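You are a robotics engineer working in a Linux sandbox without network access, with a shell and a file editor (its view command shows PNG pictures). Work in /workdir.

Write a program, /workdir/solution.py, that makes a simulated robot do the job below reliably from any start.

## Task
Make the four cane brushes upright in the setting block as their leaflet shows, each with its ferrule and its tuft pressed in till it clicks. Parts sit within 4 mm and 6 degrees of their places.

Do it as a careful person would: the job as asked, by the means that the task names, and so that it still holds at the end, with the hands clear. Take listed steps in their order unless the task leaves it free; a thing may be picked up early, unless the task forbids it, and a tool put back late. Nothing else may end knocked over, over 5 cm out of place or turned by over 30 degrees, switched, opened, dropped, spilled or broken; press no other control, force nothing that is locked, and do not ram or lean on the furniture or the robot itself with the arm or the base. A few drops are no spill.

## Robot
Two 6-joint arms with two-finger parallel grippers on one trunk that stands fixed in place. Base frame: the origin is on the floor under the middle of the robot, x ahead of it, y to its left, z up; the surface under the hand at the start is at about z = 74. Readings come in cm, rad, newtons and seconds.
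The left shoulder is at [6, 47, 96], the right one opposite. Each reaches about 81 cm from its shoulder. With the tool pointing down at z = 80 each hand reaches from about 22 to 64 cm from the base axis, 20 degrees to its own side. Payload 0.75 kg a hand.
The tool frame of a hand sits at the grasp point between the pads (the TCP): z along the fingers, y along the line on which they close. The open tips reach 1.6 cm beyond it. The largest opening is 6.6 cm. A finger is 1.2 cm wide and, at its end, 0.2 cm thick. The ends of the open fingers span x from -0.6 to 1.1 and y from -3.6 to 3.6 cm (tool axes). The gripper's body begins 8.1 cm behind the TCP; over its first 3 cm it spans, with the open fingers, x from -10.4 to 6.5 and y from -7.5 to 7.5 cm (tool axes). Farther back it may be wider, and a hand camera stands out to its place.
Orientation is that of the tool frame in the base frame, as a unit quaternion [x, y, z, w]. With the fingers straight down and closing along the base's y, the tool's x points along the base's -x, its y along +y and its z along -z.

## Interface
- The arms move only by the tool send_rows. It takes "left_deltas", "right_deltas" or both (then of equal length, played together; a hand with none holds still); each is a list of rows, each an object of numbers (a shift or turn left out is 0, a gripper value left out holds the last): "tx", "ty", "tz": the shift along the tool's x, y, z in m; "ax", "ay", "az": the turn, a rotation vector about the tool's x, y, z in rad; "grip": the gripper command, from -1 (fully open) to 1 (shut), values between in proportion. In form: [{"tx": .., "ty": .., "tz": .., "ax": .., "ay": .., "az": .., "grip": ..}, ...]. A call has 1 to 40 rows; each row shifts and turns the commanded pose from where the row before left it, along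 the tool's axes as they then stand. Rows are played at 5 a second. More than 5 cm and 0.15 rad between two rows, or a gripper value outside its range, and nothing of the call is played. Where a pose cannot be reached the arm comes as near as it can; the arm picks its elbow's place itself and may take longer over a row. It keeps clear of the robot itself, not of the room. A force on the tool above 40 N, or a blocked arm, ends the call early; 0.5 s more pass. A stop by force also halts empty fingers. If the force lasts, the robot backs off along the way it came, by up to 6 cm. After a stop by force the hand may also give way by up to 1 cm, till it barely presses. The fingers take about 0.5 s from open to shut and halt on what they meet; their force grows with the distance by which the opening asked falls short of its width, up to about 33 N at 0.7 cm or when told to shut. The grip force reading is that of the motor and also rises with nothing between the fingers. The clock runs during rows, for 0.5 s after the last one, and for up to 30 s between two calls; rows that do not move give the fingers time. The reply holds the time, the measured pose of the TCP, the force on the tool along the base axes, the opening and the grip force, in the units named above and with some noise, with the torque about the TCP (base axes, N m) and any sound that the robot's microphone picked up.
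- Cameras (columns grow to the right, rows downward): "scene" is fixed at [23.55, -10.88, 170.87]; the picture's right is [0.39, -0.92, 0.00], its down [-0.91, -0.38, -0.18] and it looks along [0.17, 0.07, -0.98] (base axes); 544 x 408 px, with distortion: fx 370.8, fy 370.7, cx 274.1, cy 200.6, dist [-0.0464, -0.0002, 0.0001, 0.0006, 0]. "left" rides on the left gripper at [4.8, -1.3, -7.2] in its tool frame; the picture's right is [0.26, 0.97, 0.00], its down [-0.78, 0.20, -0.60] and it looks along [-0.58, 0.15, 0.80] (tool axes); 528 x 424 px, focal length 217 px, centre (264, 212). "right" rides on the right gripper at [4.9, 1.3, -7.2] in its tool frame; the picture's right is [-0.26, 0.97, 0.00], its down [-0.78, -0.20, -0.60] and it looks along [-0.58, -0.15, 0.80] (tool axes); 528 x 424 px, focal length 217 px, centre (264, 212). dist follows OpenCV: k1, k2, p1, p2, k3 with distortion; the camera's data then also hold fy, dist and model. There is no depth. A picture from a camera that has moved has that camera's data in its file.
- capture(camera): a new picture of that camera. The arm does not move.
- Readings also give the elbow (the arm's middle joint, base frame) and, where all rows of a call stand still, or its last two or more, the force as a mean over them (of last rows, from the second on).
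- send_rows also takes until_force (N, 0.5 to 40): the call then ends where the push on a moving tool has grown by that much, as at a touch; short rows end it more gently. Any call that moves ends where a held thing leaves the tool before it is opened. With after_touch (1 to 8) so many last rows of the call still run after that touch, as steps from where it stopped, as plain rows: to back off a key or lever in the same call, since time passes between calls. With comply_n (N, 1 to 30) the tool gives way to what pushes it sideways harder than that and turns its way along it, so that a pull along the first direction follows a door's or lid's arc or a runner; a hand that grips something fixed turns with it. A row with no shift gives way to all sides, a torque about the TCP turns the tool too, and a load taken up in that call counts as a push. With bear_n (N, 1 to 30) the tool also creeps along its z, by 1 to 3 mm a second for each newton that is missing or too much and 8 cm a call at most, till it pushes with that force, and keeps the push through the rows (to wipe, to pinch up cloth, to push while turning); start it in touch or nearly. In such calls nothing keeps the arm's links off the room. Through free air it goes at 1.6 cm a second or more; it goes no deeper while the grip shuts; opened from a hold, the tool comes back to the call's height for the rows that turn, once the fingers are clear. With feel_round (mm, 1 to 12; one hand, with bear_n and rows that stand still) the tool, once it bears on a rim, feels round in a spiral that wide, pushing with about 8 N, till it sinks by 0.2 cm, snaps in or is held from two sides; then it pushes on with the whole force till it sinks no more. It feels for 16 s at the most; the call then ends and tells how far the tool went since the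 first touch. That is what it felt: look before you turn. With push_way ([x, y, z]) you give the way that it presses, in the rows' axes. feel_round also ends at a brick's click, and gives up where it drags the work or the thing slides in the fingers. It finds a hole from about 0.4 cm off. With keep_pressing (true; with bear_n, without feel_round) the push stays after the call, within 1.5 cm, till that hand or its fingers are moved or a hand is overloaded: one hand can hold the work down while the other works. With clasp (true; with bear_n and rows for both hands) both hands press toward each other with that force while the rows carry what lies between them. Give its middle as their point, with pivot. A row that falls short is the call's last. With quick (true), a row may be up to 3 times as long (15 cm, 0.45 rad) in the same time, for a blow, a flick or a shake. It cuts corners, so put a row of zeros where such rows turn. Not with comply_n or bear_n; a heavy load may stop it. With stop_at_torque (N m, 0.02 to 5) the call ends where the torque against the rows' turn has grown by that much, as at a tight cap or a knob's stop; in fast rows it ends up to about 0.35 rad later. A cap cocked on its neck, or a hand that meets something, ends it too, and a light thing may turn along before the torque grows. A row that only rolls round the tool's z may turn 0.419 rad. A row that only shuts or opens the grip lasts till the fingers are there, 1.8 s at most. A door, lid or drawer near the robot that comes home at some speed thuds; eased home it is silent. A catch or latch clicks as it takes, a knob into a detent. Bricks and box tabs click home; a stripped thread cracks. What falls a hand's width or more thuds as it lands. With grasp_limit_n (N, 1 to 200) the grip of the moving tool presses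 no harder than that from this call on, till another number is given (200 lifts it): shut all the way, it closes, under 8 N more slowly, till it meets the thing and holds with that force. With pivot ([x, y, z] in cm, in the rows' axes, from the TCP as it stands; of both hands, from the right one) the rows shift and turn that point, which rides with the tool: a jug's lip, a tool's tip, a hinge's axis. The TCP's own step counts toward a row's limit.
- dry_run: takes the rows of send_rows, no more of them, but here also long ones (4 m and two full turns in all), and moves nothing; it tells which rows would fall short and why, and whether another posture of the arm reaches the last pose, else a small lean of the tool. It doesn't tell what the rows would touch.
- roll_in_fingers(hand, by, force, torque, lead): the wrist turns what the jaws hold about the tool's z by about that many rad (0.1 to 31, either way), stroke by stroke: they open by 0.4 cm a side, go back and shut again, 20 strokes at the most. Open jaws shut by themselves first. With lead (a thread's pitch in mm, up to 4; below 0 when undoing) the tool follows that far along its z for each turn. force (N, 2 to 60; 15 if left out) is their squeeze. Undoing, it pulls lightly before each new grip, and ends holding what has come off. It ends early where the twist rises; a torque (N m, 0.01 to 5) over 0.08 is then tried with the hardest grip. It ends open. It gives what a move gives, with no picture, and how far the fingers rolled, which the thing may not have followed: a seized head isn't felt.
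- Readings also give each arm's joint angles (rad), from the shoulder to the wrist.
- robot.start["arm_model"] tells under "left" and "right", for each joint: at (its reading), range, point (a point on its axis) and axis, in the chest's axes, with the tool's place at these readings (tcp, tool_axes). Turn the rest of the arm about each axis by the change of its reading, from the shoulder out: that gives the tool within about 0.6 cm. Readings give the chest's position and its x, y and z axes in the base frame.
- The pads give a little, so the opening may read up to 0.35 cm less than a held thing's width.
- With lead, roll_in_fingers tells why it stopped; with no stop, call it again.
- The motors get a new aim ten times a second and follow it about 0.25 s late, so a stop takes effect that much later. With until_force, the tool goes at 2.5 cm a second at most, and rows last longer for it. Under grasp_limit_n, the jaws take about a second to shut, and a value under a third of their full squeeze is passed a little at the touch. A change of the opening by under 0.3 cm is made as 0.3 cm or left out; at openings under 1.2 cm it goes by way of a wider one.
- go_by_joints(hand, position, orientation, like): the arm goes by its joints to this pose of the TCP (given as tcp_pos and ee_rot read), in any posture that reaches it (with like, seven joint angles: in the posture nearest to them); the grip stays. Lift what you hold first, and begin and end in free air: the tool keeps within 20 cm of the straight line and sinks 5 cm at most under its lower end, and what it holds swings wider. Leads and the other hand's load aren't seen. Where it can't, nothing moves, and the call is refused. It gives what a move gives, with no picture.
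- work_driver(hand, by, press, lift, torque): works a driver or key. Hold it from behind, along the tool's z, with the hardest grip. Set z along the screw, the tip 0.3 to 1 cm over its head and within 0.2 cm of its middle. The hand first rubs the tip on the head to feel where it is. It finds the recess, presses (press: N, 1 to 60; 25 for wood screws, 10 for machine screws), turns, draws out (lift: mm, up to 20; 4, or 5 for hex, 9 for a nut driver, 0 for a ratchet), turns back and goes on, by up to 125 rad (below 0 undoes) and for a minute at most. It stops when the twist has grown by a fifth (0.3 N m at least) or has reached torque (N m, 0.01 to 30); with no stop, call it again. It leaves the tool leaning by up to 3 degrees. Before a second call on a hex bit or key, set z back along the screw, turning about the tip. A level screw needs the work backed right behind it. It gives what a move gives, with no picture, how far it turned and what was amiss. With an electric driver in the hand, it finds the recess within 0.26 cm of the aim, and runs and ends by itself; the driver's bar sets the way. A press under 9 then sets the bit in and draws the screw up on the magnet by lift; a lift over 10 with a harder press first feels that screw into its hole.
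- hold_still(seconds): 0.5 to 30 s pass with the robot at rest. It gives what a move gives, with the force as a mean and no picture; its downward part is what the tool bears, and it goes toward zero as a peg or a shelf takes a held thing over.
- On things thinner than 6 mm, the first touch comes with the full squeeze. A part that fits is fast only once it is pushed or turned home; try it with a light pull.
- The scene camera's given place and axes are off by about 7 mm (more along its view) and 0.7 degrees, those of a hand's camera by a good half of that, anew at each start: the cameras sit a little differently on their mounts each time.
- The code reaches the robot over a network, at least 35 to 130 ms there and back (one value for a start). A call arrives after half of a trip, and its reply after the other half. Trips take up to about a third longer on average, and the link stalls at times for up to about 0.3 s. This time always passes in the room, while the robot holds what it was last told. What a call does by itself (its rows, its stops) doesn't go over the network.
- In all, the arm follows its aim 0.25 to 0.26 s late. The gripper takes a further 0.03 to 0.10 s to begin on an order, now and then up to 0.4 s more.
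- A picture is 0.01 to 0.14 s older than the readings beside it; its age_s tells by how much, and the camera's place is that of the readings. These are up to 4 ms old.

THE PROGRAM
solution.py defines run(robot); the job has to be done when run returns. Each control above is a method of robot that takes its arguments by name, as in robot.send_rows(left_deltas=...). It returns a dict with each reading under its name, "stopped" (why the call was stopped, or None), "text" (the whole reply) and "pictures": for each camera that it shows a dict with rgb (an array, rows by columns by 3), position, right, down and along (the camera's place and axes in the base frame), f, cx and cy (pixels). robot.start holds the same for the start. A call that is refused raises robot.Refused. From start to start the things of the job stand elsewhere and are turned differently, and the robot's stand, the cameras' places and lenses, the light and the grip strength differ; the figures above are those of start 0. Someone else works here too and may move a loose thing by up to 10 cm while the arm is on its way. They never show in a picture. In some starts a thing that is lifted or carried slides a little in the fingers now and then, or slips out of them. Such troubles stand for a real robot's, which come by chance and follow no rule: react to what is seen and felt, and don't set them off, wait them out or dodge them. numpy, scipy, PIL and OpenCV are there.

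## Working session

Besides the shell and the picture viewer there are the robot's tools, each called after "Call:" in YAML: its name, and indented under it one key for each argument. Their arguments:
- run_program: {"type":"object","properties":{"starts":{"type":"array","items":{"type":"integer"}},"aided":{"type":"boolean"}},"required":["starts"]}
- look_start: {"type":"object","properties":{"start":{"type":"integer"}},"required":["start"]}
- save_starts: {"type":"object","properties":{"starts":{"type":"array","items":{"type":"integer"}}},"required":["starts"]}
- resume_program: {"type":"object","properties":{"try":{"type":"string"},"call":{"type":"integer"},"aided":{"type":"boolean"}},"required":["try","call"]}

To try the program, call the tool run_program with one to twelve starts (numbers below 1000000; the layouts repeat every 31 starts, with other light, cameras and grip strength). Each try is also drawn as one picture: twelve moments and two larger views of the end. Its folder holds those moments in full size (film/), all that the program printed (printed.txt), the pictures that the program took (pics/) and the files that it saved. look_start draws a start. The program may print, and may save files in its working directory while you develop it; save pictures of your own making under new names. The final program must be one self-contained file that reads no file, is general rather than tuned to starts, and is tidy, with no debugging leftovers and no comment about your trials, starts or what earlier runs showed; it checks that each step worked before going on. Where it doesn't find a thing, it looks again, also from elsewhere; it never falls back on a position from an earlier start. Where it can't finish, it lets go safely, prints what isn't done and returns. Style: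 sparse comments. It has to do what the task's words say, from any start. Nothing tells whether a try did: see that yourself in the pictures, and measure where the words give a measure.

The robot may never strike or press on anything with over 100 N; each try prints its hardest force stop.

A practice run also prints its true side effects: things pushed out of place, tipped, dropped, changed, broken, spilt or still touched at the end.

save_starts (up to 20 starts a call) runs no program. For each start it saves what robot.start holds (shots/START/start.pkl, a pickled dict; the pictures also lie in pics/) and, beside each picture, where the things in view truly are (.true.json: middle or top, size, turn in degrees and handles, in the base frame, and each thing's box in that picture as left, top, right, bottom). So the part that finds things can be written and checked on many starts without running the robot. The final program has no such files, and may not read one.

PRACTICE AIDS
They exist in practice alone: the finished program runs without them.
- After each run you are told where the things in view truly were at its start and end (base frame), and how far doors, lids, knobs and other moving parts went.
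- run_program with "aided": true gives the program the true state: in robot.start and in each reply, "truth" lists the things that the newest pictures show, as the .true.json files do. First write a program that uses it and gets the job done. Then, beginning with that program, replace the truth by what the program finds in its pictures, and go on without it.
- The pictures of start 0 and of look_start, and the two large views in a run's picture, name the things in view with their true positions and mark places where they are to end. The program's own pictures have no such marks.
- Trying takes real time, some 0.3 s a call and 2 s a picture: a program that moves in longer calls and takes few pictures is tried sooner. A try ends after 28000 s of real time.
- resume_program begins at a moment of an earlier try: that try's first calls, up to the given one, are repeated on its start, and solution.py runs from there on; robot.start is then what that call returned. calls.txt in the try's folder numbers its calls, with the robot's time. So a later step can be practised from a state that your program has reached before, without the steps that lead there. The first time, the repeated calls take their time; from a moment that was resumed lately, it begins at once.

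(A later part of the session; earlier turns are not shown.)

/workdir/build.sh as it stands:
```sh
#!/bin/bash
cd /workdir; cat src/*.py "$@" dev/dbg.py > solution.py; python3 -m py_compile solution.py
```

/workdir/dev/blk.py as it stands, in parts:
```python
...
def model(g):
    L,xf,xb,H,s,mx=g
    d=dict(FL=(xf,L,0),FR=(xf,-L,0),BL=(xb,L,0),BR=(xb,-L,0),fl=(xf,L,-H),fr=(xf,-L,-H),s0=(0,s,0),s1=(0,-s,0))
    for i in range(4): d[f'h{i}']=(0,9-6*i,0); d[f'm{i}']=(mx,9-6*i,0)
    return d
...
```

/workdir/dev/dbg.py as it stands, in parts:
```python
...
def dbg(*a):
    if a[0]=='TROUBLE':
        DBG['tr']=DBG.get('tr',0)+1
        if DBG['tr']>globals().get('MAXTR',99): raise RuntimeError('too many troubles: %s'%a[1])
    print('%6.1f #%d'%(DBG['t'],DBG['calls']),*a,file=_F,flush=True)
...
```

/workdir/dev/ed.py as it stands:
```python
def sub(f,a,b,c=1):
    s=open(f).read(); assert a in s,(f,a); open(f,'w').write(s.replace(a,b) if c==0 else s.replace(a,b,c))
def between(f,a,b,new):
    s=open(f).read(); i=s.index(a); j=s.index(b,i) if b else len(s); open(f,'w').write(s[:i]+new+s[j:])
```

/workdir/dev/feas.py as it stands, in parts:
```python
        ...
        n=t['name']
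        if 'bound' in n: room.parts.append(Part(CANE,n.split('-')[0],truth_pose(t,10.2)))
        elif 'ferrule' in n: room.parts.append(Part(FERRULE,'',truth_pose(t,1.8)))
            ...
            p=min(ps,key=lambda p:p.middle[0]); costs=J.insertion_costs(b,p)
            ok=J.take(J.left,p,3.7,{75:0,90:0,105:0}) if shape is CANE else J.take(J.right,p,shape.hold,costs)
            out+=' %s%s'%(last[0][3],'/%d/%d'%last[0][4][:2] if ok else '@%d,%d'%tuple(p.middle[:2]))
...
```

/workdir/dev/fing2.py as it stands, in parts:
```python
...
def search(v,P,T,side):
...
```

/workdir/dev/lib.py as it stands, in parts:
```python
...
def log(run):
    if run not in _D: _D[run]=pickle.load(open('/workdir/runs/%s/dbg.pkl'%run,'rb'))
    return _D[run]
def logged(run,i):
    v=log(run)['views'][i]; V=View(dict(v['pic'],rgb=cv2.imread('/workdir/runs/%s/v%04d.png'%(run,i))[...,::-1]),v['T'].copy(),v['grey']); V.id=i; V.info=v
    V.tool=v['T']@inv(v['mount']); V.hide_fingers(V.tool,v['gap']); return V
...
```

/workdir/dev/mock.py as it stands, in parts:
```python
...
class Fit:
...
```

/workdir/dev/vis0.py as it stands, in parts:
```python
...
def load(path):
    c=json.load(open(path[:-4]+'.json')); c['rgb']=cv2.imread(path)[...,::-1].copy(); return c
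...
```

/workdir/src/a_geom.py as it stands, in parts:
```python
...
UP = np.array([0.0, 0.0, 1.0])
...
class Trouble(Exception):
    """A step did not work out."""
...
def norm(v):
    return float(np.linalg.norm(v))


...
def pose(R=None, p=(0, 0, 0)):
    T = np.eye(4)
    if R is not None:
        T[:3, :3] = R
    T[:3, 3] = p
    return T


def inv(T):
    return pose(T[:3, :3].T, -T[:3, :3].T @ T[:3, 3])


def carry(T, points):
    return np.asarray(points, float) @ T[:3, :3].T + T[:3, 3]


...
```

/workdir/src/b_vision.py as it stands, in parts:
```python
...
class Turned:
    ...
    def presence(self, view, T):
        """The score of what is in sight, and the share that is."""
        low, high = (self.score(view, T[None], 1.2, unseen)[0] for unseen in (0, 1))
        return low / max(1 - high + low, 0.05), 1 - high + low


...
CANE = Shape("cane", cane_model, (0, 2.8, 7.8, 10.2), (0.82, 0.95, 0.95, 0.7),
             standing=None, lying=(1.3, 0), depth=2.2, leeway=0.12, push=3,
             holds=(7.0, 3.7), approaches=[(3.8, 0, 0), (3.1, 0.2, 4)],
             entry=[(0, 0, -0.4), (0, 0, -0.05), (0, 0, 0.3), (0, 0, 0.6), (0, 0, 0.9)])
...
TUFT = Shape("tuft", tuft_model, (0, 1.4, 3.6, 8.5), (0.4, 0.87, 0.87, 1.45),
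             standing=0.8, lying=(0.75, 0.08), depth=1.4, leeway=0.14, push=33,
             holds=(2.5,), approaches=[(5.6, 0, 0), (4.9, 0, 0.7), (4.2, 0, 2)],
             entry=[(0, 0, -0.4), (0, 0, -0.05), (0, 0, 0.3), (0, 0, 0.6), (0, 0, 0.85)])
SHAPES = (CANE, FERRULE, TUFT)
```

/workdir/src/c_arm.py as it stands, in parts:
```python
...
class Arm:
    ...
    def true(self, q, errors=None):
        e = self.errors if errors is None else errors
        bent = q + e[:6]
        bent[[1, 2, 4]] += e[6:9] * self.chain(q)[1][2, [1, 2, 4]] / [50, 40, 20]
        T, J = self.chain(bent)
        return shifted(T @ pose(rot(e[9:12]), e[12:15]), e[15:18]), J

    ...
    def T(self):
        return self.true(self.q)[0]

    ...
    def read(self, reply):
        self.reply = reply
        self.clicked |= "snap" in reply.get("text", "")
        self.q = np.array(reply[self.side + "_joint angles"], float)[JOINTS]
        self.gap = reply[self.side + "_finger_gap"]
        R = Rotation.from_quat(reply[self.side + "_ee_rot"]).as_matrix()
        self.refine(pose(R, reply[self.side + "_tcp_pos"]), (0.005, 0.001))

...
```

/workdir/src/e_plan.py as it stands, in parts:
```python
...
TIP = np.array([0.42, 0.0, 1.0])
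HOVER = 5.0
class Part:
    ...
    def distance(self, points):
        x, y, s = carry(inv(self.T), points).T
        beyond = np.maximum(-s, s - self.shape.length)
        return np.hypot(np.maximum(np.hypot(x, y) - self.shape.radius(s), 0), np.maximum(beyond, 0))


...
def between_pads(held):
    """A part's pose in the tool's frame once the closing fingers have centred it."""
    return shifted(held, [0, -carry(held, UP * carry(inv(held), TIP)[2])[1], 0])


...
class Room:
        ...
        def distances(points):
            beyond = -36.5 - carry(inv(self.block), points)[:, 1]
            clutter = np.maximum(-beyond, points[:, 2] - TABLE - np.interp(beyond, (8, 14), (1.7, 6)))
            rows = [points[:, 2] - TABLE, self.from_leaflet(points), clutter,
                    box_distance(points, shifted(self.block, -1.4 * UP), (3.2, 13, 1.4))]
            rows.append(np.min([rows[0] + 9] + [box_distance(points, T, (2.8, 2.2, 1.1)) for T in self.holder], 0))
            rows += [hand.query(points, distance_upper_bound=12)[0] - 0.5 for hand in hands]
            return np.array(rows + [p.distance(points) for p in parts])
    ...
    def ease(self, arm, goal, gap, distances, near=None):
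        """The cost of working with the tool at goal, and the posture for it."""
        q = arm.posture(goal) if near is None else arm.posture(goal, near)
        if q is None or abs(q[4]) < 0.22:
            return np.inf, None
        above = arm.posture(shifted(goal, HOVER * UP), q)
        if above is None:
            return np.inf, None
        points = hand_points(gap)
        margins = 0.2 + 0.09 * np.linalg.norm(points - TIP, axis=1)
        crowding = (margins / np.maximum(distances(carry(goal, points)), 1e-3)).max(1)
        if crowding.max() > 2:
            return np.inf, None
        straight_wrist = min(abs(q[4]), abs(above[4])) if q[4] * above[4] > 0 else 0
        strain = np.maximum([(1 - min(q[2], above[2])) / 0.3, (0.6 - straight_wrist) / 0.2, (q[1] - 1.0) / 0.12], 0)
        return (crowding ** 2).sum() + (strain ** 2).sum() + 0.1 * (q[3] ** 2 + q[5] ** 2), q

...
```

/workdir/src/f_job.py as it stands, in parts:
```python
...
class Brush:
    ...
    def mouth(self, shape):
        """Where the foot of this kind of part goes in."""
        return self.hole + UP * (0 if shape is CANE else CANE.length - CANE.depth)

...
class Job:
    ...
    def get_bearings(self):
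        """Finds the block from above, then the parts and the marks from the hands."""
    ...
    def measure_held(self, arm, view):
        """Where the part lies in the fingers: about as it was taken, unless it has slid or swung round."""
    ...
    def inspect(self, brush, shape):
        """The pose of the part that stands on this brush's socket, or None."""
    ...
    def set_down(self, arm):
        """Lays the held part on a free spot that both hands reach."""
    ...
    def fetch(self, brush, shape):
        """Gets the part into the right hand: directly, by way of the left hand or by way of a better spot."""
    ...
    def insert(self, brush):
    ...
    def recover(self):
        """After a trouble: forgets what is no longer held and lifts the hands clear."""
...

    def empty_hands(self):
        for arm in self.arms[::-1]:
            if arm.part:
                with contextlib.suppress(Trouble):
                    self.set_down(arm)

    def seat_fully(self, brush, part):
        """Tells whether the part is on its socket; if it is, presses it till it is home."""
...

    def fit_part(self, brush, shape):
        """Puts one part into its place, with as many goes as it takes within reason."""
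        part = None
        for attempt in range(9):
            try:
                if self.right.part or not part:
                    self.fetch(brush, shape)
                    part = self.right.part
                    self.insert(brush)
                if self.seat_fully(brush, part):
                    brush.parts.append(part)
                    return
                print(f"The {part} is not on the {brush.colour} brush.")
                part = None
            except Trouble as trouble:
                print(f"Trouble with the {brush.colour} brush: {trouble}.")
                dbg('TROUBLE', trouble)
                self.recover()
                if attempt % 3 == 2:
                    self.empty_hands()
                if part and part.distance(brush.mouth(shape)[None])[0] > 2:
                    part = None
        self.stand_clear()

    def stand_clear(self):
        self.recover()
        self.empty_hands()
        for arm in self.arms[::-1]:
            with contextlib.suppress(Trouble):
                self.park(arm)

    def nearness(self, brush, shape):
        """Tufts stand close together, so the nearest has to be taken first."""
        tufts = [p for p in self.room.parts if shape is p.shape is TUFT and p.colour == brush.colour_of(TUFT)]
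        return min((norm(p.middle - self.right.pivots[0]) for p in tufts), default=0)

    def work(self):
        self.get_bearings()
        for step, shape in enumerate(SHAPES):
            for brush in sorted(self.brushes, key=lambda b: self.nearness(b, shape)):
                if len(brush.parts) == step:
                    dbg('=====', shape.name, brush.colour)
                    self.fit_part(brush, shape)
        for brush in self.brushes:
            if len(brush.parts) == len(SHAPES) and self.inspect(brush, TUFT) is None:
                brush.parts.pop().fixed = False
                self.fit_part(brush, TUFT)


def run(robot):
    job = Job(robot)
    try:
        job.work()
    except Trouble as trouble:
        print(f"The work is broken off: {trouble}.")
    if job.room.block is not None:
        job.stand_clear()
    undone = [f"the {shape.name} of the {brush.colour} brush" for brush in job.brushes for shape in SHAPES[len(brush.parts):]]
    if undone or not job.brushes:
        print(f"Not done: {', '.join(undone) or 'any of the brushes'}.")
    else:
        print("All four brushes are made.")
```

```bash
cd /workdir && python3 - <<'E'
import pickle,glob,numpy as np
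for f in sorted(glob.glob('runs/02[4-9]_start*/dbg.pkl')+glob.glob('runs/03*_start*/dbg.pkl')):
    D=pickle.load(open(f,'rb')); last={}; ev=[]
    tcp={}
    for i,(n,k,r) in enumerate(D['log']):
        for s in ('left','right'):
            if r.get(s+'_tcp_pos') is not None: tcp[s]=np.array(r[s+'_tcp_pos'])
        for t in r.get('truth') or []:
            key=t['name']; c=np.array(t['centre'])
            same=[u for u in r['truth'] if u['name']==key]
            if 'ferrule' in key and len(same)>1: continue
            if key in last and 1.5<np.linalg.norm((c-last[key])[:2]) and abs(c[2]-last[key][2])<0.6 and c[2]<80 and min(np.linalg.norm(p-c) for p in tcp.values())>6 and not('ferrule' in key): ev.append('%s #%d %s->%s'%(key,i,last[key],c))
            last[key]=c
    if ev: print(f.split('/')[1],ev[:4])
E
grep -h "examined" runs/02[4-9]_start*/dbg.txt runs/03*_start*/dbg.txt | python3 -c "
import sys,re,numpy as np
n=0
for l in sys.stdin:
    m=re.findall(r'\[([-\d. ]+)\]/',l); n+=1
    if len(m)==2:
        a,b=(np.array(x.split(),float) for x in m)
        if np.linalg.norm(a-b)>2.2: print(re.sub(' +',' ',l)[:170],end='')
print(n)"; ls runs/032_start15 | grep -v "^v0\|^v1"; python3 -c "
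import pickle
D=pickle.load(open('/workdir/runs/032_start15/dbg.pkl','rb'))
for t in D['start']['truth']: print({k:v for k,v in t.items() if k in('name','centre','size')})" | head -30
```

```text
024_start1 ['black thumb nut #0 [ 45.2 -46.1  74.8]->[ 50.8 -46.1  74.8]', 'black thumb nut #1 [ 50.8 -46.1  74.8]->[ 45.2 -46.1  74.8]', 'black thumb nut #1 [ 45.2 -46.1  74.8]->[ 50.8 -46.1  74.8]', 'black thumb nut #1 [ 50.8 -46.1  74.8]->[ 45.2 -51.5  74.8]']
025_start1 ['black thumb nut #0 [ 45.2 -46.1  74.8]->[ 50.8 -46.1  74.8]', 'black thumb nut #1 [ 50.8 -46.1  74.8]->[ 45.2 -46.1  74.8]', 'black thumb nut #1 [ 45.2 -46.1  74.8]->[ 50.8 -46.1  74.8]', 'black thumb nut #1 [ 50.8 -46.1  74.8]->[ 45.2 -51.5  74.8]']
025_start4 ['black thumb nut #0 [ 45.2 -46.1  74.8]->[ 50.8 -46.1  74.8]', 'black thumb nut #1 [ 50.8 -46.1  74.8]->[ 45.2 -46.1  74.8]', 'black thumb nut #1 [ 45.2 -46.1  74.8]->[ 50.8 -46.1  74.8]', 'black thumb nut #1 [ 50.8 -46.1  74.8]->[ 45.2 -51.5  74.8]']
026_start1 ['black thumb nut #0 [ 45.2 -46.1  74.8]->[ 50.8 -46.1  74.8]', 'black thumb nut #1 [ 50.8 -46.1  74.8]->[ 45.2 -46.1  74.8]', 'black thumb nut #1 [ 45.2 -46.1  74.8]->[ 50.8 -46.1  74.8]', 'black thumb nut #1 [ 50.8 -46.1  74.8]->[ 45.2 -51.5  74.8]']
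026_start4 ['black thumb nut #0 [ 45.2 -46.1  74.8]->[ 50.8 -46.1  74.8]', 'black thumb nut #1 [ 50.8 -46.1  74.8]->[ 45.2 -46.1  74.8]', 'black thumb nut #1 [ 45.2 -46.1  74.8]->[ 50.8 -46.1  74.8]', 'black thumb nut #1 [ 50.8 -46.1  74.8]->[ 45.2 -51.5  74.8]']
026_start7 ['black thumb nut #1 [ 45.2 -46.1  74.8]->[ 50.8 -46.1  74.8]', 'black thumb nut #1 [ 50.8 -46.1  74.8]->[ 45.2 -51.5  74.8]', 'black thumb nut #2 [ 45.2 -51.5  74.8]->[ 45.2 -46.1  74.8]', 'black thumb nut #2 [ 45.2 -46.1  74.8]->[ 50.8 -46.1  74.8]']
027_start0 ['black thumb nut #1 [ 45.2 -46.1  74.8]->[ 50.8 -46.1  74.8]', 'black thumb nut #1 [ 50.8 -46.1  74.8]->[ 45.2 -51.5  74.8]', 'black thumb nut #2 [ 45.2 -51.5  74.8]->[ 50.8 -46.1  74.8]', 'black thumb nut #2 [ 50.8 -46.1  74.8]->[ 50.8 -51.5  74.8]']
027_start10 ['black thumb nut #1 [ 45.2 -46.1  74.8]->[ 50.8 -46.1  74.8]', 'black thumb nut #1 [ 50.8 -46.1  74.8]->[ 45.2 -51.5  74.8]', 'black thumb nut #2 [ 45.2 -51.5  74.8]->[ 45.2 -46.1  74.8]', 'black thumb nut #2 [ 45.2 -46.1  74.8]->[ 50.8 -46.1  74.8]']
027_start13 ['black thumb nut #1 [ 45.2 -46.1  74.8]->[ 50.8 -46.1  74.8]', 'black thumb nut #1 [ 50.8 -46.1  74.8]->[ 45.2 -51.5  74.8]', 'black thumb nut #2 [ 45.2 -51.5  74.8]->[ 45.2 -46.1  74.8]', 'black thumb nut #2 [ 45.2 -46.1  74.8]->[ 45.2 -51.5  74.8]']
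027_start16 ['black thumb nut #0 [ 45.2 -46.1  74.8]->[ 50.8 -46.1  74.8]', 'black thumb nut #1 [ 50.8 -46.1  74.8]->[ 45.2 -46.1  74.8]', 'black thumb nut #1 [ 45.2 -46.1  74.8]->[ 50.8 -46.1  74.8]', 'black thumb nut #1 [ 50.8 -46.1  74.8]->[ 45.2 -51.5  74.8]']
027_start19 ['black thumb nut #0 [ 45.2 -46.1  74.8]->[ 50.8 -46.1  74.8]', 'black thumb nut #1 [ 50.8 -46.1  74.8]->[ 45.2 -46.1  74.8]', 'black thumb nut #1 [ 45.2 -46.1  74.8]->[ 50.8 -46.1  74.8]', 'black thumb nut #1 [ 50.8 -46.1  74.8]->[ 45.2 -51.5  74.8]']
027_start25 ['black thumb nut #1 [ 45.2 -46.1  74.8]->[ 50.8 -46.1  74.8]', 'black thumb nut #1 [ 50.8 -46.1  74.8]->[ 45.2 -51.5  74.8]', 'black thumb nut #2 [ 45.2 -51.5  74.8]->[ 45.2 -46.1  74.8]', 'black thumb nut #2 [ 45.2 -46.1  74.8]->[ 50.8 -46.1  74.8]']
027_start3 ['black thumb nut #0 [ 45.2 -46.1  74.8]->[ 45.2 -51.5  74.8]', 'black thumb nut #1 [ 45.2 -51.5  74.8]->[ 45.2 -46.1  74.8]', 'black thumb nut #1 [ 45.2 -46.1  74.8]->[ 45.2 -51.5  74.8]', 'black thumb nut #1 [ 45.2 -51.5  74.8]->[ 50.8 -51.5  74.8]']
027_start30 ['black thumb nut #1 [ 45.2 -46.1  74.8]->[ 50.8 -46.1  74.8]', 'black thumb nut #1 [ 50.8 -46.1  74.8]->[ 45.2 -51.5  74.8]', 'black thumb nut #2 [ 45.2 -51.5  74.8]->[ 45.2 -46.1  74.8]', 'black thumb nut #2 [ 45.2 -46.1  74.8]->[ 50.8 -46.1  74.8]']
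027_start4 ['black thumb nut #0 [ 45.2 -46.1  74.8]->[ 50.8 -46.1  74.8]', 'black thumb nut #1 [ 50.8 -46.1  74.8]->[ 45.2 -46.1  74.8]', 'black thumb nut #1 [ 45.2 -46.1  74.8]->[ 50.8 -46.1  74.8]', 'black thumb nut #1 [ 50.8 -46.1  74.8]->[ 45.2 -51.5  74.8]']
027_start6 ['black thumb nut #1 [ 45.2 -46.1  74.8]->[ 50.8 -46.1  74.8]', 'black thumb nut #1 [ 50.8 -46.1  74.8]->[ 45.2 -51.5  74.8]', 'black thumb nut #2 [ 45.2 -51.5  74.8]->[ 45.2 -46.1  74.8]', 'black thumb nut #2 [ 45.2 -46.1  74.8]->[ 50.8 -46.1  74.8]']
027_start8 ['black thumb nut #1 [ 45.2 -46.1  74.8]->[ 50.8 -46.1  74.8]', 'black thumb nut #1 [ 50.8 -46.1  74.8]->[ 45.2 -51.5  74.8]', 'black thumb nut #1 [ 45.2 -51.5  74.8]->[ 50.8 -51.5  74.8]', 'black thumb nut #2 [ 50.8 -51.5  74.8]->[ 45.2 -46.1  74.8]']
027_start9 ['black thumb nut #1 [ 45.2 -46.1  74.8]->[ 50.8 -46.1  74.8]', 'black thumb nut #1 [ 50.8 -46.1  74.8]->[ 50.8 -51.5  74.8]', 'black thumb nut #2 [ 50.8 -51.5  74.8]->[ 50.8 -46.1  74.8]', 'black thumb nut #2 [ 50.8 -46.1  74.8]->[ 50.8 -51.5  74.8]']
028_start10 ['black thumb nut #1 [ 45.2 -46.1  74.8]->[ 50.8 -46.1  74.8]', 'black thumb nut #1 [ 50.8 -46.1  74.8]->[ 45.2 -51.5  74.8]', 'black thumb nut #2 [ 45.2 -51.5  74.8]->[ 45.2 -46.1  74.8]', 'black thumb nut #2 [ 45.2 -46.1  74.8]->[ 50.8 -46.1  74.8]']
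028_start13 ['black thumb nut #1 [ 45.2 -46.1  74.8]->[ 50.8 -46.1  74.8]', 'black thumb nut #1 [ 50.8 -46.1  74.8]->[ 45.2 -51.5  74.8]', 'black thumb nut #2 [ 45.2 -51.5  74.8]->[ 45.2 -46.1  74.8]', 'black thumb nut #2 [ 45.2 -46.1  74.8]->[ 45.2 -51.5  74.8]']
028_start19 ['black thumb nut #0 [ 45.2 -46.1  74.8]->[ 50.8 -46.1  74.8]', 'black thumb nut #1 [ 50.8 -46.1  74.8]->[ 45.2 -46.1  74.8]', 'black thumb nut #1 [ 45.2 -46.1  74.8]->[ 50.8 -46.1  74.8]', 'black thumb nut #1 [ 50.8 -46.1  74.8]->[ 45.2 -51.5  74.8]']
028_start3 ['black thumb nut #0 [ 45.2 -46.1  74.8]->[ 45.2 -51.5  74.8]', 'black thumb nut #1 [ 45.2 -51.5  74.8]->[ 45.2 -46.1  74.8]', 'black thumb nut #1 [ 45.2 -46.1  74.8]->[ 45.2 -51.5  74.8]', 'black thumb nut #1 [ 45.2 -51.5  74.8]->[ 50.8 -51.5  74.8]']
028_start4 ['black thumb nut #0 [ 45.2 -46.1  74.8]->[ 50.8 -46.1  74.8]', 'black thumb nut #1 [ 50.8 -46.1  74.8]->[ 45.2 -46.1  74.8]', 'black thumb nut #1 [ 45.2 -46.1  74.8]->[ 50.8 -46.1  74.8]', 'black thumb nut #1 [ 50.8 -46.1  74.8]->[ 45.2 -51.5  74.8]']
028_start6 ['black thumb nut #1 [ 45.2 -46.1  74.8]->[ 50.8 -46.1  74.8]', 'black thumb nut #1 [ 50.8 -46.1  74.8]->[ 45.2 -51.5  74.8]', 'black thumb nut #2 [ 45.2 -51.5  74.8]->[ 45.2 -46.1  74.8]', 'black thumb nut #2 [ 45.2 -46.1  74.8]->[ 50.8 -46.1  74.8]']
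028_start8 ['black thumb nut #1 [ 45.2 -46.1  74.8]->[ 50.8 -46.1  74.8]', 'black thumb nut #1 [ 50.8 -46.1  74.8]->[ 45.2 -51.5  74.8]', 'black thumb nut #1 [ 45.2 -51.5  74.8]->[ 50.8 -51.5  74.8]', 'black thumb nut #2 [ 50.8 -51.5  74.8]->[ 45.2 -46.1  74.8]']
028_start9 ['black thumb nut #1 [ 45.2 -46.1  74.8]->[ 50.8 -46.1  74.8]', 'black thumb nut #1 [ 50.8 -46.1  74.8]->[ 50.8 -51.5  74.8]', 'black thumb nut #2 [ 50.8 -51.5  74.8]->[ 50.8 -46.1  74.8]', 'black thumb nut #2 [ 50.8 -46.1  74.8]->[ 50.8 -51.5  74.8]']
029_start1 ['black thumb nut #0 [ 45.2 -46.1  74.8]->[ 50.8 -46.1  74.8]', 'black thumb nut #1 [ 50.8 -46.1  74.8]->[ 45.2 -46.1  74.8]', 'black thumb nut #1 [ 45.2 -46.1  74.8]->[ 50.8 -46.1  74.8]', 'black thumb nut #1 [ 50.8 -46.1  74.8]->[ 45.2 -51.5  74.8]']
029_start10 ['black thumb nut #1 [ 45.2 -46.1  74.8]->[ 50.8 -46.1  74.8]', 'black thumb nut #1 [ 50.8 -46.1  74.8]->[ 45.2 -51.5  74.8]', 'black thumb nut #65 [ 45.2 -51.5  74.8]->[ 50.8 -46.1  74.8]']
029_start4 ['black thumb nut #0 [ 45.2 -46.1  74.8]->[ 50.8 -46.1  74.8]', 'black thumb nut #1 [ 50.8 -46.1  74.8]->[ 45.2 -46.1  74.8]', 'black thumb nut #1 [ 45.2 -46.1  74.8]->[ 50.8 -46.1  74.8]', 'black thumb nut #1 [ 50.8 -46.1  74.8]->[ 45.2 -51.5  74.8]']
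029_start7 ['black thumb nut #1 [ 45.2 -46.1  74.8]->[ 50.8 -46.1  74.8]', 'black thumb nut #1 [ 50.8 -46.1  74.8]->[ 45.2 -51.5  74.8]', 'black thumb nut #65 [ 45.2 -51.5  74.8]->[ 50.8 -46.1  74.8]']
030_start13 ['black thumb nut #1 [ 45.2 -46.1  74.8]->[ 50.8 -46.1  74.8]', 'black thumb nut #1 [ 50.8 -46.1  74.8]->[ 45.2 -51.5  74.8]', 'black thumb nut #2 [ 45.2 -51.5  74.8]->[ 45.2 -46.1  74.8]', 'black thumb nut #2 [ 45.2 -46.1  74.8]->[ 45.2 -51.5  74.8]']
030_start21 ['brass bearing block #0 [ 44.9 -68.   75.1]->[ 50.7 -68.   75.1]', 'brass bearing block #0 [ 50.7 -68.   75.1]->[ 44.9 -57.   75.1]', 'black thumb nut #1 [ 45.2 -51.5  74.8]->[ 45.2 -46.1  74.8]', 'black thumb nut #1 [ 45.2 -46.1  74.8]->[ 50.8 -46.1  74.8]']
030_start22 ['brass bearing block #0 [ 44.9 -68.   75.1]->[ 50.7 -68.   75.1]', 'brass bearing block #0 [ 50.7 -68.   75.1]->[ 44.9 -57.   75.1]', 'brass bearing block #0 [ 44.9 -57.   75.1]->[ 50.7 -62.5  75.1]', 'black thumb nut #1 [ 45.2 -46.1  74.8]->[ 50.8 -46.1  74.8]']
030_start24 ['black thumb nut #0 [ 45.2 -46.1  74.8]->[ 50.8 -46.1  74.8]', 'black thumb nut #0 [ 50.8 -46.1  74.8]->[ 45.2 -51.5  74.8]', 'black thumb nut #1 [ 45.2 -51.5  74.8]->[ 45.2 -46.1  74.8]', 'black thumb nut #1 [ 45.2 -46.1  74.8]->[ 50.8 -46.1  74.8]']
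030_start3 ['black thumb nut #0 [ 45.2 -46.1  74.8]->[ 45.2 -51.5  74.8]', 'black thumb nut #1 [ 45.2 -51.5  74.8]->[ 45.2 -46.1  74.8]', 'black thumb nut #1 [ 45.2 -46.1  74.8]->[ 45.2 -51.5  74.8]', 'black thumb nut #1 [ 45.2 -51.5  74.8]->[ 50.8 -51.5  74.8]']
030_start5 ['black thumb nut #0 [ 45.2 -46.1  74.8]->[ 50.8 -46.1  74.8]', 'black thumb nut #1 [ 50.8 -46.1  74.8]->[ 45.2 -46.1  74.8]', 'black thumb nut #1 [ 45.2 -46.1  74.8]->[ 50.8 -46.1  74.8]', 'black thumb nut #1 [ 50.8 -46.1  74.8]->[ 45.2 -51.5  74.8]']
030_start6 ['black thumb nut #1 [ 45.2 -46.1  74.8]->[ 50.8 -46.1  74.8]', 'black thumb nut #1 [ 50.8 -46.1  74.8]->[ 45.2 -51.5  74.8]', 'black thumb nut #2 [ 45.2 -51.5  74.8]->[ 45.2 -46.1  74.8]', 'black thumb nut #2 [ 45.2 -46.1  74.8]->[ 50.8 -46.1  74.8]']
030_start8 ['black thumb nut #1 [ 45.2 -46.1  74.8]->[ 50.8 -46.1  74.8]', 'black thumb nut #1 [ 50.8 -46.1  74.8]->[ 45.2 -51.5  74.8]', 'black thumb nut #1 [ 45.2 -51.5  74.8]->[ 50.8 -51.5  74.8]', 'black thumb nut #2 [ 50.8 -51.5  74.8]->[ 45.2 -46.1  74.8]']
031_start11 ['black thumb nut #1 [ 45.2 -46.1  74.8]->[ 50.8 -46.1  74.8]', 'black thumb nut #1 [ 50.8 -46.1  74.8]->[ 45.2 -51.5  74.8]', 'black thumb nut #2 [ 45.2 -51.5  74.8]->[ 45.2 -46.1  74.8]', 'black thumb nut #2 [ 45.2 -46.1  74.8]->[ 50.8 -46.1  74.8]']
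031_start2 ['black thumb nut #1 [ 45.2 -46.1  74.8]->[ 50.8 -46.1  74.8]', 'black thumb nut #1 [ 50.8 -46.1  74.8]->[ 45.2 -51.5  74.8]', 'black thumb nut #2 [ 45.2 -51.5  74.8]->[ 50.8 -51.5  74.8]', 'black thumb nut #3 [ 50.8 -51.5  74.8]->[ 45.2 -51.5  74.8]']
031_start21 ['brass bearing block #0 [ 44.9 -68.   75.1]->[ 50.7 -68.   75.1]', 'brass bearing block #0 [ 50.7 -68.   75.1]->[ 44.9 -57.   75.1]', 'black thumb nut #1 [ 45.2 -51.5  74.8]->[ 45.2 -46.1  74.8]', 'black thumb nut #1 [ 45.2 -46.1  74.8]->[ 50.8 -46.1  74.8]']
031_start23 ['black thumb nut #1 [ 45.2 -46.1  74.8]->[ 50.8 -46.1  74.8]', 'black thumb nut #1 [ 50.8 -46.1  74.8]->[ 45.2 -51.5  74.8]', 'black thumb nut #2 [ 45.2 -51.5  74.8]->[ 45.2 -46.1  74.8]', 'black thumb nut #2 [ 45.2 -46.1  74.8]->[ 50.8 -51.5  74.8]']
032_start12 ['black thumb nut #1 [ 45.2 -46.1  74.8]->[ 45.2 -51.5  74.8]', 'black thumb nut #1 [ 45.2 -51.5  74.8]->[ 50.8 -51.5  74.8]', 'black thumb nut #2 [ 50.8 -51.5  74.8]->[ 45.2 -46.1  74.8]', 'black thumb nut #2 [ 45.2 -46.1  74.8]->[ 50.8 -46.1  74.8]']
032_start15 ['black thumb nut #1 [ 45.2 -46.1  74.8]->[ 45.2 -51.5  74.8]', 'black thumb nut #2 [ 45.2 -51.5  74.8]->[ 45.2 -46.1  74.8]', 'black thumb nut #2 [ 45.2 -46.1  74.8]->[ 45.2 -51.5  74.8]', 'black thumb nut #2 [ 45.2 -51.5  74.8]->[ 50.8 -46.1  74.8]']
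032_start20 ['black thumb nut #0 [ 45.2 -46.1  74.8]->[ 50.8 -46.1  74.8]', 'black thumb nut #1 [ 50.8 -46.1  74.8]->[ 45.2 -46.1  74.8]', 'black thumb nut #1 [ 45.2 -46.1  74.8]->[ 50.8 -46.1  74.8]', 'black thumb nut #1 [ 50.8 -46.1  74.8]->[ 45.2 -51.5  74.8]']
032_start29 ['black thumb nut #1 [ 45.2 -46.1  74.8]->[ 50.8 -46.1  74.8]', 'black thumb nut #1 [ 50.8 -46.1  74.8]->[ 45.2 -51.5  74.8]', 'black thumb nut #2 [ 45.2 -51.5  74.8]->[ 45.2 -46.1  74.8]', 'black thumb nut #2 [ 45.2 -46.1  74.8]->[ 50.8 -46.1  74.8]']
032_start49 ['black thumb nut #1 [ 45.2 -46.1  74.8]->[ 50.8 -46.1  74.8]', 'black thumb nut #1 [ 50.8 -46.1  74.8]->[ 45.2 -51.5  74.8]', 'black thumb nut #2 [ 45.2 -51.5  74.8]->[ 45.2 -46.1  74.8]', 'black thumb nut #2 [ 45.2 -46.1  74.8]->[ 45.2 -51.5  74.8]']
032_start52 ['black thumb nut #0 [ 45.2 -46.1  74.8]->[ 50.8 -46.1  74.8]', 'black thumb nut #1 [ 50.8 -46.1  74.8]->[ 45.2 -46.1  74.8]', 'black thumb nut #1 [ 45.2 -46.1  74.8]->[ 50.8 -46.1  74.8]', 'black thumb nut #1 [ 50.8 -46.1  74.8]->[ 45.2 -51.5  74.8]']
032_start56 ['black thumb nut #0 [ 45.2 -46.1  74.8]->[ 50.8 -46.1  74.8]', 'black thumb nut #1 [ 50.8 -46.1  74.8]->[ 45.2 -46.1  74.8]', 'black thumb nut #1 [ 45.2 -46.1  74.8]->[ 50.8 -46.1  74.8]', 'black thumb nut #1 [ 50.8 -46.1  74.8]->[ 45.2 -51.5  74.8]']
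032_start59 ['black thumb nut #1 [ 45.2 -46.1  74.8]->[ 50.8 -46.1  74.8]', 'black thumb nut #1 [ 50.8 -46.1  74.8]->[ 45.2 -51.5  74.8]', 'black thumb nut #1 [ 45.2 -51.5  74.8]->[ 50.8 -51.5  74.8]', 'black thumb nut #2 [ 50.8 -51.5  74.8]->[ 45.2 -46.1  74.8]']
 227.1 #125 examined ferrule [0.87 0.78 0.41 0.38] [43.41 3.87 74.14]/[-1.1 0.1 88.9] [50.3 4.03 73.94]/[-0.9 0.2 89.1] <[44.6, 2.3, 74.9] -51 0>
 779.0 #529 examined iris tuft [0.4 0.26] [57.78 -7.37 76.26]/[ 6.1 1.3 83.8] [55.56 -5.62 74.72]/[-80. -9. 4.3] <[52.1, -5.1, 75.1] -85 85>
 230.2 #123 examined ferrule [0.94 0.93 0.86 0.7 ] [ 43.34 -12.72 74.23]/[ 1.1 -0.3 88.9] [ 53.47 -13.54 74.04]/[-1.1 -0.5 88.8] <[44.2, -12.5, 74.9] -113 0>
 229.9 #125 examined blue cane [0.61 0.33 0.3 0.2 ] [40.57 12.82 75.34]/[39.6 50.4 -0.3] [46.68 21.36 75.69]/[-34.4 -55.6 0. ] <[44.7, 16.7, 75.6] 146 90>
1135.0 #705 examined ferrule [0.71] [ 53.06 -18.56 74.08]/[-1.2 0.9 88.6] [ 48.13 -11.38 73.8 ]/[-0.1 -1.1 88.9] <[49.3, -12.1, 74.9] -67 0>
 574.2 #355 examined white cane [0.6 0.32 0.31 0.3 0.27 0.26] [46.5 15.04 78.28]/[ 20. -70. -0.8] [46.69 15.63 75.29]/[ 15.9 -74. 1.5] <[47.3, 10.9, 75.5] -162 90>
 713.9 #412 examined white cane [0.63 0.37 0.3 0.27 0.25] [48.67 19.28 75.4 ]/[ -1.1 -88.9 -0. ] [50.43 17.31 75.57]/[ 7.9 -82.1 -0.3] <[52.4, 12.1, 75.6] -172 90>
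138
calls.txt
dbg.pkl
dbg.txt
film
film.png
pics
printed.txt
solution.py
{'name': 'red-bound cane', 'centre': [52.3, 11.3, 75.5], 'size': [1.9, 1.9, 10.2]}
{'name': 'copper ferrule', 'centre': [51.9, -0.1, 74.9], 'size': [1.9, 1.9, 1.8]}
{'name': 'blue-bound cane', 'centre': [44.8, 16.7, 75.5], 'size': [1.9, 1.9, 10.2]}
{'name': 'copper ferrule', 'centre': [43.5, -6.0, 74.9], 'size': [1.9, 1.9, 1.8]}
{'name': 'black-bound cane', 'centre': [56.0, 8.6, 75.5], 'size': [1.9, 1.9, 10.2]}
{'name': 'copper ferrule', 'centre': [51.2, -4.4, 74.9], 'size': [1.9, 1.9, 1.8]}
{'name': 'white-bound cane', 'centre': [48.6, 14.0, 75.5], 'size': [1.9, 1.9, 10.2]}
{'name': 'copper ferrule', 'centre': [54.0, -18.9, 74.9], 'size': [1.9, 1.9, 1.8]}
{'name': 'flax tuft', 'centre': [55.6, -30.1, 79.0], 'size': [2.8, 2.8, 8.5]}
{'name': 'iris leaf tuft', 'centre': [45.8, -26.8, 79.0], 'size': [2.8, 2.8, 8.5]}
{'name': 'pine needle tuft', 'centre': [60.6, -31.8, 79.0], 'size': [2.8, 2.8, 8.5]}
{'name': 'coconut fibre tuft', 'centre': [50.7, -28.4, 79.0], 'size': [2.8, 2.8, 8.5]}
{'name': 'cane rest', 'centre': [50.3, 12.8, 74.6], 'size': [10.0, 19.0, 1.2]}
{'name': 'tuft holder', 'centre': [53.2, -29.3, 75.1], 'size': [4.4, 21.0, 2.2]}
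{'name': 'black thumb nut', 'centre': [45.2, -46.1, 74.8], 'size': [2.4, 2.4, 1.6]}
{'name': 'black thumb nut', 'centre': [45.2, -51.5, 74.8], 'size': [2.4, 2.4, 1.6]}
```

```bash
cd /workdir && python3 - <<'E'
exec(open('dev/ed.py').read())
sub('src/e_plan.py','''        margins = 0.2 + 0.09 * np.linalg.norm(points - TIP, axis=1)
        crowding = (margins / np.maximum(distances(carry(goal, points)), 1e-3)).max(1)
''','''        tips = carry(goal, points[points[:, 2] > 1.6])
        margins = np.r_[0.2 + 0.09 * np.linalg.norm(points - TIP, axis=1), np.full(2 * len(tips), 0.7)]
        points = np.vstack([carry(goal, points), tips + HOVER / 2 * UP, tips + HOVER * UP])
        crowding = (margins / np.maximum(distances(points), 1e-3)).max(1)
''')
f='src/f_job.py'
sub(f,'''        self.get_bearings()
        for step''','''        for _ in range(3):
            try:
                return self.get_bearings()
        for step''') if 0 else None
between(f,'    def work(self):','    undone =','''    def work(self):
        for _ in range(3):
            if not self.brushes:
                with self.taking_trouble("the first look round"):
                    self.get_bearings()
        for step, shape in enumerate(SHAPES):
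            for brush in sorted(self.brushes, key=lambda b: self.nearness(b, shape)):
                if len(brush.parts) == step:
                    dbg('=====', shape.name, brush.colour)
                    self.fit_part(brush, shape)
        for brush in self.brushes:
            with self.taking_trouble("the last check"):
                if len(brush.parts) == len(SHAPES) and self.inspect(brush, TUFT) is None:
                    brush.parts.pop().fixed = False
                    self.fit_part(brush, TUFT)
        if self.brushes:
            self.stand_clear()


def run(robot):
    job = Job(robot)
    job.work()
''')
between(f,'    def fit_part(','    def stand_clear(','''    def fit_part(self, brush, shape):
        """Puts one part into its place, with as many goes as it takes within reason."""
        part = None
        for attempt in range(10):
            with self.taking_trouble(f"the {brush.colour} brush"):
                if self.right.part or not part:
                    self.fetch(brush, shape)
                    part = self.right.part
                    self.insert(brush)
                if self.seat_fully(brush, part):
                    brush.parts.append(part)
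                    return
                print(f"The {part} is not on the {brush.colour} brush.")
                part = None
            if attempt % 3 == 2:
                self.empty_hands()
            if part and part.distance(brush.mouth(shape)[None])[0] > 2:
                part = None
        self.stand_clear()

''')
sub(f,'''    def empty_hands(self):''','''    @contextlib.contextmanager
    def taking_trouble(self, step):
        try:
            yield
        except Trouble as trouble:
            print(f"Trouble with {step}: {trouble}.")
            dbg('TROUBLE', trouble)
            self.recover()

    def empty_hands(self):''')
E
sed -i 's/ok=J.take(J.left,p,3.7,{75:0,90:0,105:0}) if shape is CANE/ok=J.take(J.left,p,3.7,{75:0,90:0,105:0}) if shape is CANE/; s/.\/%d\/%d.%last\[0\]\[4\]\[:2\]/"\/%d\/%d\/%s"%last[0][4][:3]/' dev/feas.py; sed -i 's/truth_pose(t,10.2))/shifted(truth_pose(t,10.2),[0.3,0,-0.2]))/' dev/feas.py; ./build.sh; (timeout 500 python3 dev/feas.py 18 25 23 15 21 28 20 > /tmp/f1.txt 2>&1 &) ; cat > dev/swung.py <<'E'
exec(open('dev/lib.py').read()); cv2.setNumThreads(1)
def near(*a): return ''
def fmt(T): return '%s/%s'%(T[:3,3],np.degrees(np.arcsin(T[:3,2])).round(1))
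class A: pass
for run,i,shape,col in [('032_start29',160,CANE,'blue'),('032_start29',187,CANE,'blue'),('032_start29',205,CANE,'blue')]:
    D=log(run); V=logged(run,i); fs=[f for f in D['fits'] if f['id']==i and f['k'][0]=='Turned']
    tool=fs[0]['VT']@inv(V.info['mount']); V.T=fs[0]['VT']; a=A(); a.taken=inv(tool)@fs[0]['guess']; a.part=Part(shape,col,None); a.gap=1.7; a.T=tool; J=A(); J.left=a
    t=time.time()
    try: Job.measure_held(J,a,V)
    except Trouble as e: print(e, a.held[2,2])
    print(time.time()-t)
E
python3 dev/swung.py; sleep 100; cat /tmp/f1.txt
```

```text
  held blue cane 0 0.04 [0.14 0.97] [4.15 0.01 0.9 ] s 3.73 [42.48  2.36 83.7 ]/[-0.4  0.2 89.6] 
  SWUNG 0.21 [0.24 0.72] [-0.17  1.52  0.08  0.69 -0.07 -1.54] [41.29  4.83 84.25]/[ 19.6 -45.3  38.2]
0.6316142082214355
  held blue cane 0 0.02 [0.12 0.97] [4.12 0.   0.93] s 3.70 [42.42  2.14 83.95]/[-0.5  0.1 89.5] 
  SWUNG 0.14 [0.2  0.75] [-0.38  1.69  0.22  0.54 -0.49 -0.82] [41.1   4.86 85.23]/[ 21.4 -50.   31.9]
0.5691111087799072
  held blue cane 0 0.03 [0.08 0.97] [4.11 0.01 0.9 ] s 3.69 [42.43  2.46 83.9 ]/[-0.3 -0.3 89.6] 
  SWUNG 0.23 [0.12 0.83] [ 0.57  1.79 -0.34  0.36 -0.1  -1.39] [41.1   5.29 85.03]/[ 21.6 -53.   28.4]
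0.6065869331359863
18 231 80 [ 70.47 -15.01] -11  | 3.2/105/-65/3.8 1.1/90/-176/3.8 9.9/105/-44/3.1 1.1/105/-93/3.8 | 4.7/55/8/3.8 4.5/50/24/3.8 4.4/55/-48/3.8 4.5/40/8/3.8 | 8.8/55/64/4.2 2.2/45/-16/5.6 5.3/25/136/5.6 2.0/25/-24/5.6
25 0 68 [71.61 -2.73] 9  | 1.9/90/-18/3.8 1.1/90/-18/3.8 6.7/90/-18/3.1 1.0/90/-18/3.8 | 4.6/55/8/3.8 3.8/55/8/3.8 4.2/40/24/3.8 4.1/55/0/3.8 | 7.0/65/-64/4.9 2.3/50/32/5.6 5.9/55/96/5.6 2.5/50/40/5.6
23 222 107 [68.79 -8.98] 2  | 1.5/90/-18/3.8 1.1/90/-18/3.8 5.7/90/-18/3.8 1.0/90/-18/3.8 | 4.6/55/16/3.8 3.8/55/8/3.8 4.0/55/8/3.8 4.4/55/0/3.8 | 8.8/55/72/4.2 2.1/45/-8/5.6 5.0/25/144/5.6 2.1/45/-16/5.6
```

```bash
cd /workdir && grep -h "  held" runs/03[0-2]_start*/dbg.txt | python3 -c "
import sys,re
o=[]
for l in sys.stdin:
    m=re.search(r'held (.*?) (\d) ([\d.]+) \[ *([-\d.]+)',l); o.append((round(float(m[3])+float(m[4]),2),m[1]))
print(sorted(o)[:14])"; python3 - <<'E'
exec(open('dev/ed.py').read())
f='src/f_job.py'
between(f,'        part.T, arm.taken = fits[best].T','    def inspect(','''        part.T, arm.taken = fits[best].T, arm.taken @ pose(None, -UP * slides[best])
        arm.held = inv(arm.T) @ part.T
        dbg('  held', arm.part, best, '%.2f' % fits[best].support, np.array(model.presence(view, arm.part.T)), arm.held[:3, 3], 's %.2f' % carry(inv(arm.held), TIP)[2], fmt(arm.part.T), near(arm.part.shape.name, arm.part.middle))

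        def merit(fit):
            return fit.support + model.presence(view, fit.T)[0]
        if merit(fits[best]) < 0.3:
            swung = Fit([view], model, guess, [0.01, 0.6, 0.01, 0.2, 0.02, 0.6], about=about, search=6, tries=6000)
            dbg('  SWUNG', '%.2f' % swung.support, np.array(model.presence(view, swung.T)), swung.x, fmt(swung.T))
            if merit(swung) > merit(fits[best]) + 0.15:
                part.T = swung.T
                arm.held = arm.taken = between_pads(inv(arm.T) @ part.T)
                raise Trouble(f"the {part} has shifted in the fingers")

''')
E
python3 dev/swung.py | grep shifted; ./build.sh; cat /tmp/f1.txt | tail -4; timeout 400 python3 dev/mock.py 18 0.01 | tail -12
```

```text
the blue cane has shifted in the fingers 0.7932838595801723
the blue cane has shifted in the fingers 0.8529559904747587
the blue cane has shifted in the fingers 0.8816370681590157
18 231 80 [ 70.47 -15.01] -11  | 3.2/105/-65/3.8 1.1/90/-176/3.8 9.9/105/-44/3.1 1.1/105/-93/3.8 | 4.7/55/8/3.8 4.5/50/24/3.8 4.4/55/-48/3.8 4.5/40/8/3.8 | 8.8/55/64/4.2 2.2/45/-16/5.6 5.3/25/136/5.6 2.0/25/-24/5.6
25 0 68 [71.61 -2.73] 9  | 1.9/90/-18/3.8 1.1/90/-18/3.8 6.7/90/-18/3.1 1.0/90/-18/3.8 | 4.6/55/8/3.8 3.8/55/8/3.8 4.2/40/24/3.8 4.1/55/0/3.8 | 7.0/65/-64/4.9 2.3/50/32/5.6 5.9/55/96/5.6 2.5/50/40/5.6
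23 222 107 [68.79 -8.98] 2  | 1.5/90/-18/3.8 1.1/90/-18/3.8 5.7/90/-18/3.8 1.0/90/-18/3.8 | 4.6/55/16/3.8 3.8/55/8/3.8 4.0/55/8/3.8 4.4/55/0/3.8 | 8.8/55/72/4.2 2.1/45/-8/5.6 5.0/25/144/5.6 2.1/45/-16/5.6
Trouble with the black brush: the right arm stopped: the held thing left the tool.
The black cane is not on the black brush.
Trouble with the black brush: the black cane had to be moved first.
All four brushes are made.
robot 1353 s, cpu 87 sTraceback (most recent call last):
  File "<string>", line 5, in <module>
    m=re.search(r'held (.*?) (\d) ([\d.]+) \[ *([-\d.]+)',l); o.append((round(float(m[3])+float(m[4]),2),m[1]))
                                                                                    ~^^^
TypeError: 'NoneType' object is not subscriptable
```

```bash
cd /workdir && grep -h "  held" runs/032_start*/dbg.txt | python3 -c "
import sys,re
o=[]
for l in sys.stdin:
    m=re.search(r'held (.*?) (\d) ([\d.]+) \[ *([-\d.]+)',l)
    if m: o.append((round(float(m[3])+float(m[4]),2),m[1]))
print(sorted(o)[:14])"; cat /tmp/f1.txt | tail -4; cat dev/stat.py
```

```text
[(0.11, 'blue cane'), (0.14, 'blue cane'), (0.18, 'blue cane'), (0.28, 'pine tuft'), (0.41, 'iris tuft'), (0.45, 'coconut tuft'), (0.46, 'iris tuft'), (0.46, 'pine tuft'), (0.48, 'coconut tuft'), (0.5, 'flax tuft'), (0.51, 'pine tuft'), (0.54, 'coconut tuft'), (0.54, 'iris tuft'), (0.55, 'iris tuft')]
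23 222 107 [68.79 -8.98] 2  | 1.5/90/-18/3.8 1.1/90/-18/3.8 5.7/90/-18/3.8 1.0/90/-18/3.8 | 4.6/55/16/3.8 3.8/55/8/3.8 4.0/55/8/3.8 4.4/55/0/3.8 | 8.8/55/72/4.2 2.1/45/-8/5.6 5.0/25/144/5.6 2.1/45/-16/5.6
15 231 85 [68.84 -0.34] 5  | 1.8/90/-35/3.8 1.1/90/145/3.8 6.6/90/-35/3.1 1.0/90/145/3.8 | 4.6/55/16/3.8 4.0/55/8/3.8 4.3/40/16/3.8 5.3/55/-32/3.8 | 7.1/60/72/4.9 2.2/45/-16/5.6 5.9/55/56/5.6 2.0/25/-24/5.6
21 228 109 [71.21  1.06] -4  | 0.9/90/-64/3.8 0.7/90/-64/3.8 0.6/90/-64/3.8 0.6/90/-64/3.8 | 4.7/55/16/3.8 3.5/55/16/3.8 3.7/55/8/3.8 4.1/55/8/3.8 | inf@66,-27 2.4/60/8/5.6 inf@71,-26 2.0/25/8/5.6
28 215 105 [72.84  0.94] 2  | 0.9/90/-72/3.8 0.8/90/-72/3.8 0.8/105/-72/3.8 0.6/90/-72/3.8 | 4.7/55/8/3.8 3.9/55/-8/3.8 5.6/55/-32/3.8 inf@60,10 | 9.0/55/56/4.2 2.4/45/-24/5.6 5.9/50/64/5.6 1.9/25/-24/5.6
import sys,re,glob,collections,numpy as np
np.set_printoptions(precision=2,suppress=True,linewidth=200)
ins=collections.defaultdict(list); ex=collections.defaultdict(list); chk=[]; sl=collections.defaultdict(list)
for d in sorted(glob.glob('/workdir/runs/%s_start*'%sys.argv[1])):
    out=d.split('_')[-1]+':'; t0=None; shape=None
    for l in open(d+'/dbg.txt'):
        w=l.split()
        if len(w)<3: continue
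        if w[2]=='=====': out+=' %s'%w[3][0]; shape=w[3]
        elif w[2]=='ENTRY': D=float(re.search(r' D (\S+)',l)[1]); out+=('p' if ' P [' in l else '+') if D>.45 else '-'
        elif w[2]=='TROUBLE': out+='!'
        elif w[2]=='PRESSED': out+='' if (w[3]=='True')==(shape=='tuft') else '?'
        elif w[2]=='INSPECT': ins[w[3]].append([float(w[4]),float(re.search(r'\[(.*?)\]',l)[1].split()[2])])
        elif w[2]=='examined': s=re.search(r'\[(.*?)\]',l)[1].split(); ex[w[3] if w[3]=='ferrule' else w[3]+w[4]].append(max(map(float,s),default=0))
        elif w[2]=='CHECK' and '[' in l: chk.append(np.hypot(*map(float,re.search(r'\[(.*?)\]',l)[1].split()[:2])))
        elif 'heard' in l and 'snap' not in l: out+='('+l.split('heard:')[1].strip(" ']\n")[:12]+')'
    print(out)
for k,v in ins.items(): v=np.array(v); print(k,'presence',np.sort(v[:,0])[:5],'dz',np.sort(v[:,1])[[0,1,-4,-3,-2,-1]])
print({k:np.sort(v)[:3].tolist() for k,v in ex.items()}); print('check',np.sort(chk)[-6:])
```

```bash
cd /workdir && sed -i 's/if merit(fits\[best\]) < 0.3:/if merit(fits[best]) < 0.25:/' src/f_job.py && python3 - <<'E'
import json,glob
out=[]
for s in (14,17):
    for f in glob.glob(f'shots/{s}/pics/*scene.true.json'):
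        d=json.load(open(f)); out+=[t['centre'] for t in (d if isinstance(d,list) else d['things']) if t['name']=='tuft holder']
print(out)
open('dev/lay.py','w').write('''MAXTR=16
_ins=Job.insert; _laid=set()
def _insert(self,brush):
    part=self.right.part; h=[t['centre'] for t in self.robot.start['truth'] if t['name']=='tuft holder']
    if h and any(norm(np.subtract(h[0],c))<0.3 for c in %r) and part.shape is not CANE and (part.shape,brush.colour) not in _laid and brush.colour in ('red','black'):
        _laid.add((part.shape,brush.colour)); shape=part.shape; part.shape=copy.copy(shape)
        try: self.set_down(self.right)
        finally: part.shape=shape
        raise Trouble('laid down for practice')
    return _ins(self,brush)
Job.insert=_insert
'''%out)
E
./build.sh dev/lay.py && cp -r src old/src_033 && echo ok
```

```text
[[57.3, -26.6, 75.1], [52.9, -32.8, 75.1]]
ok
```

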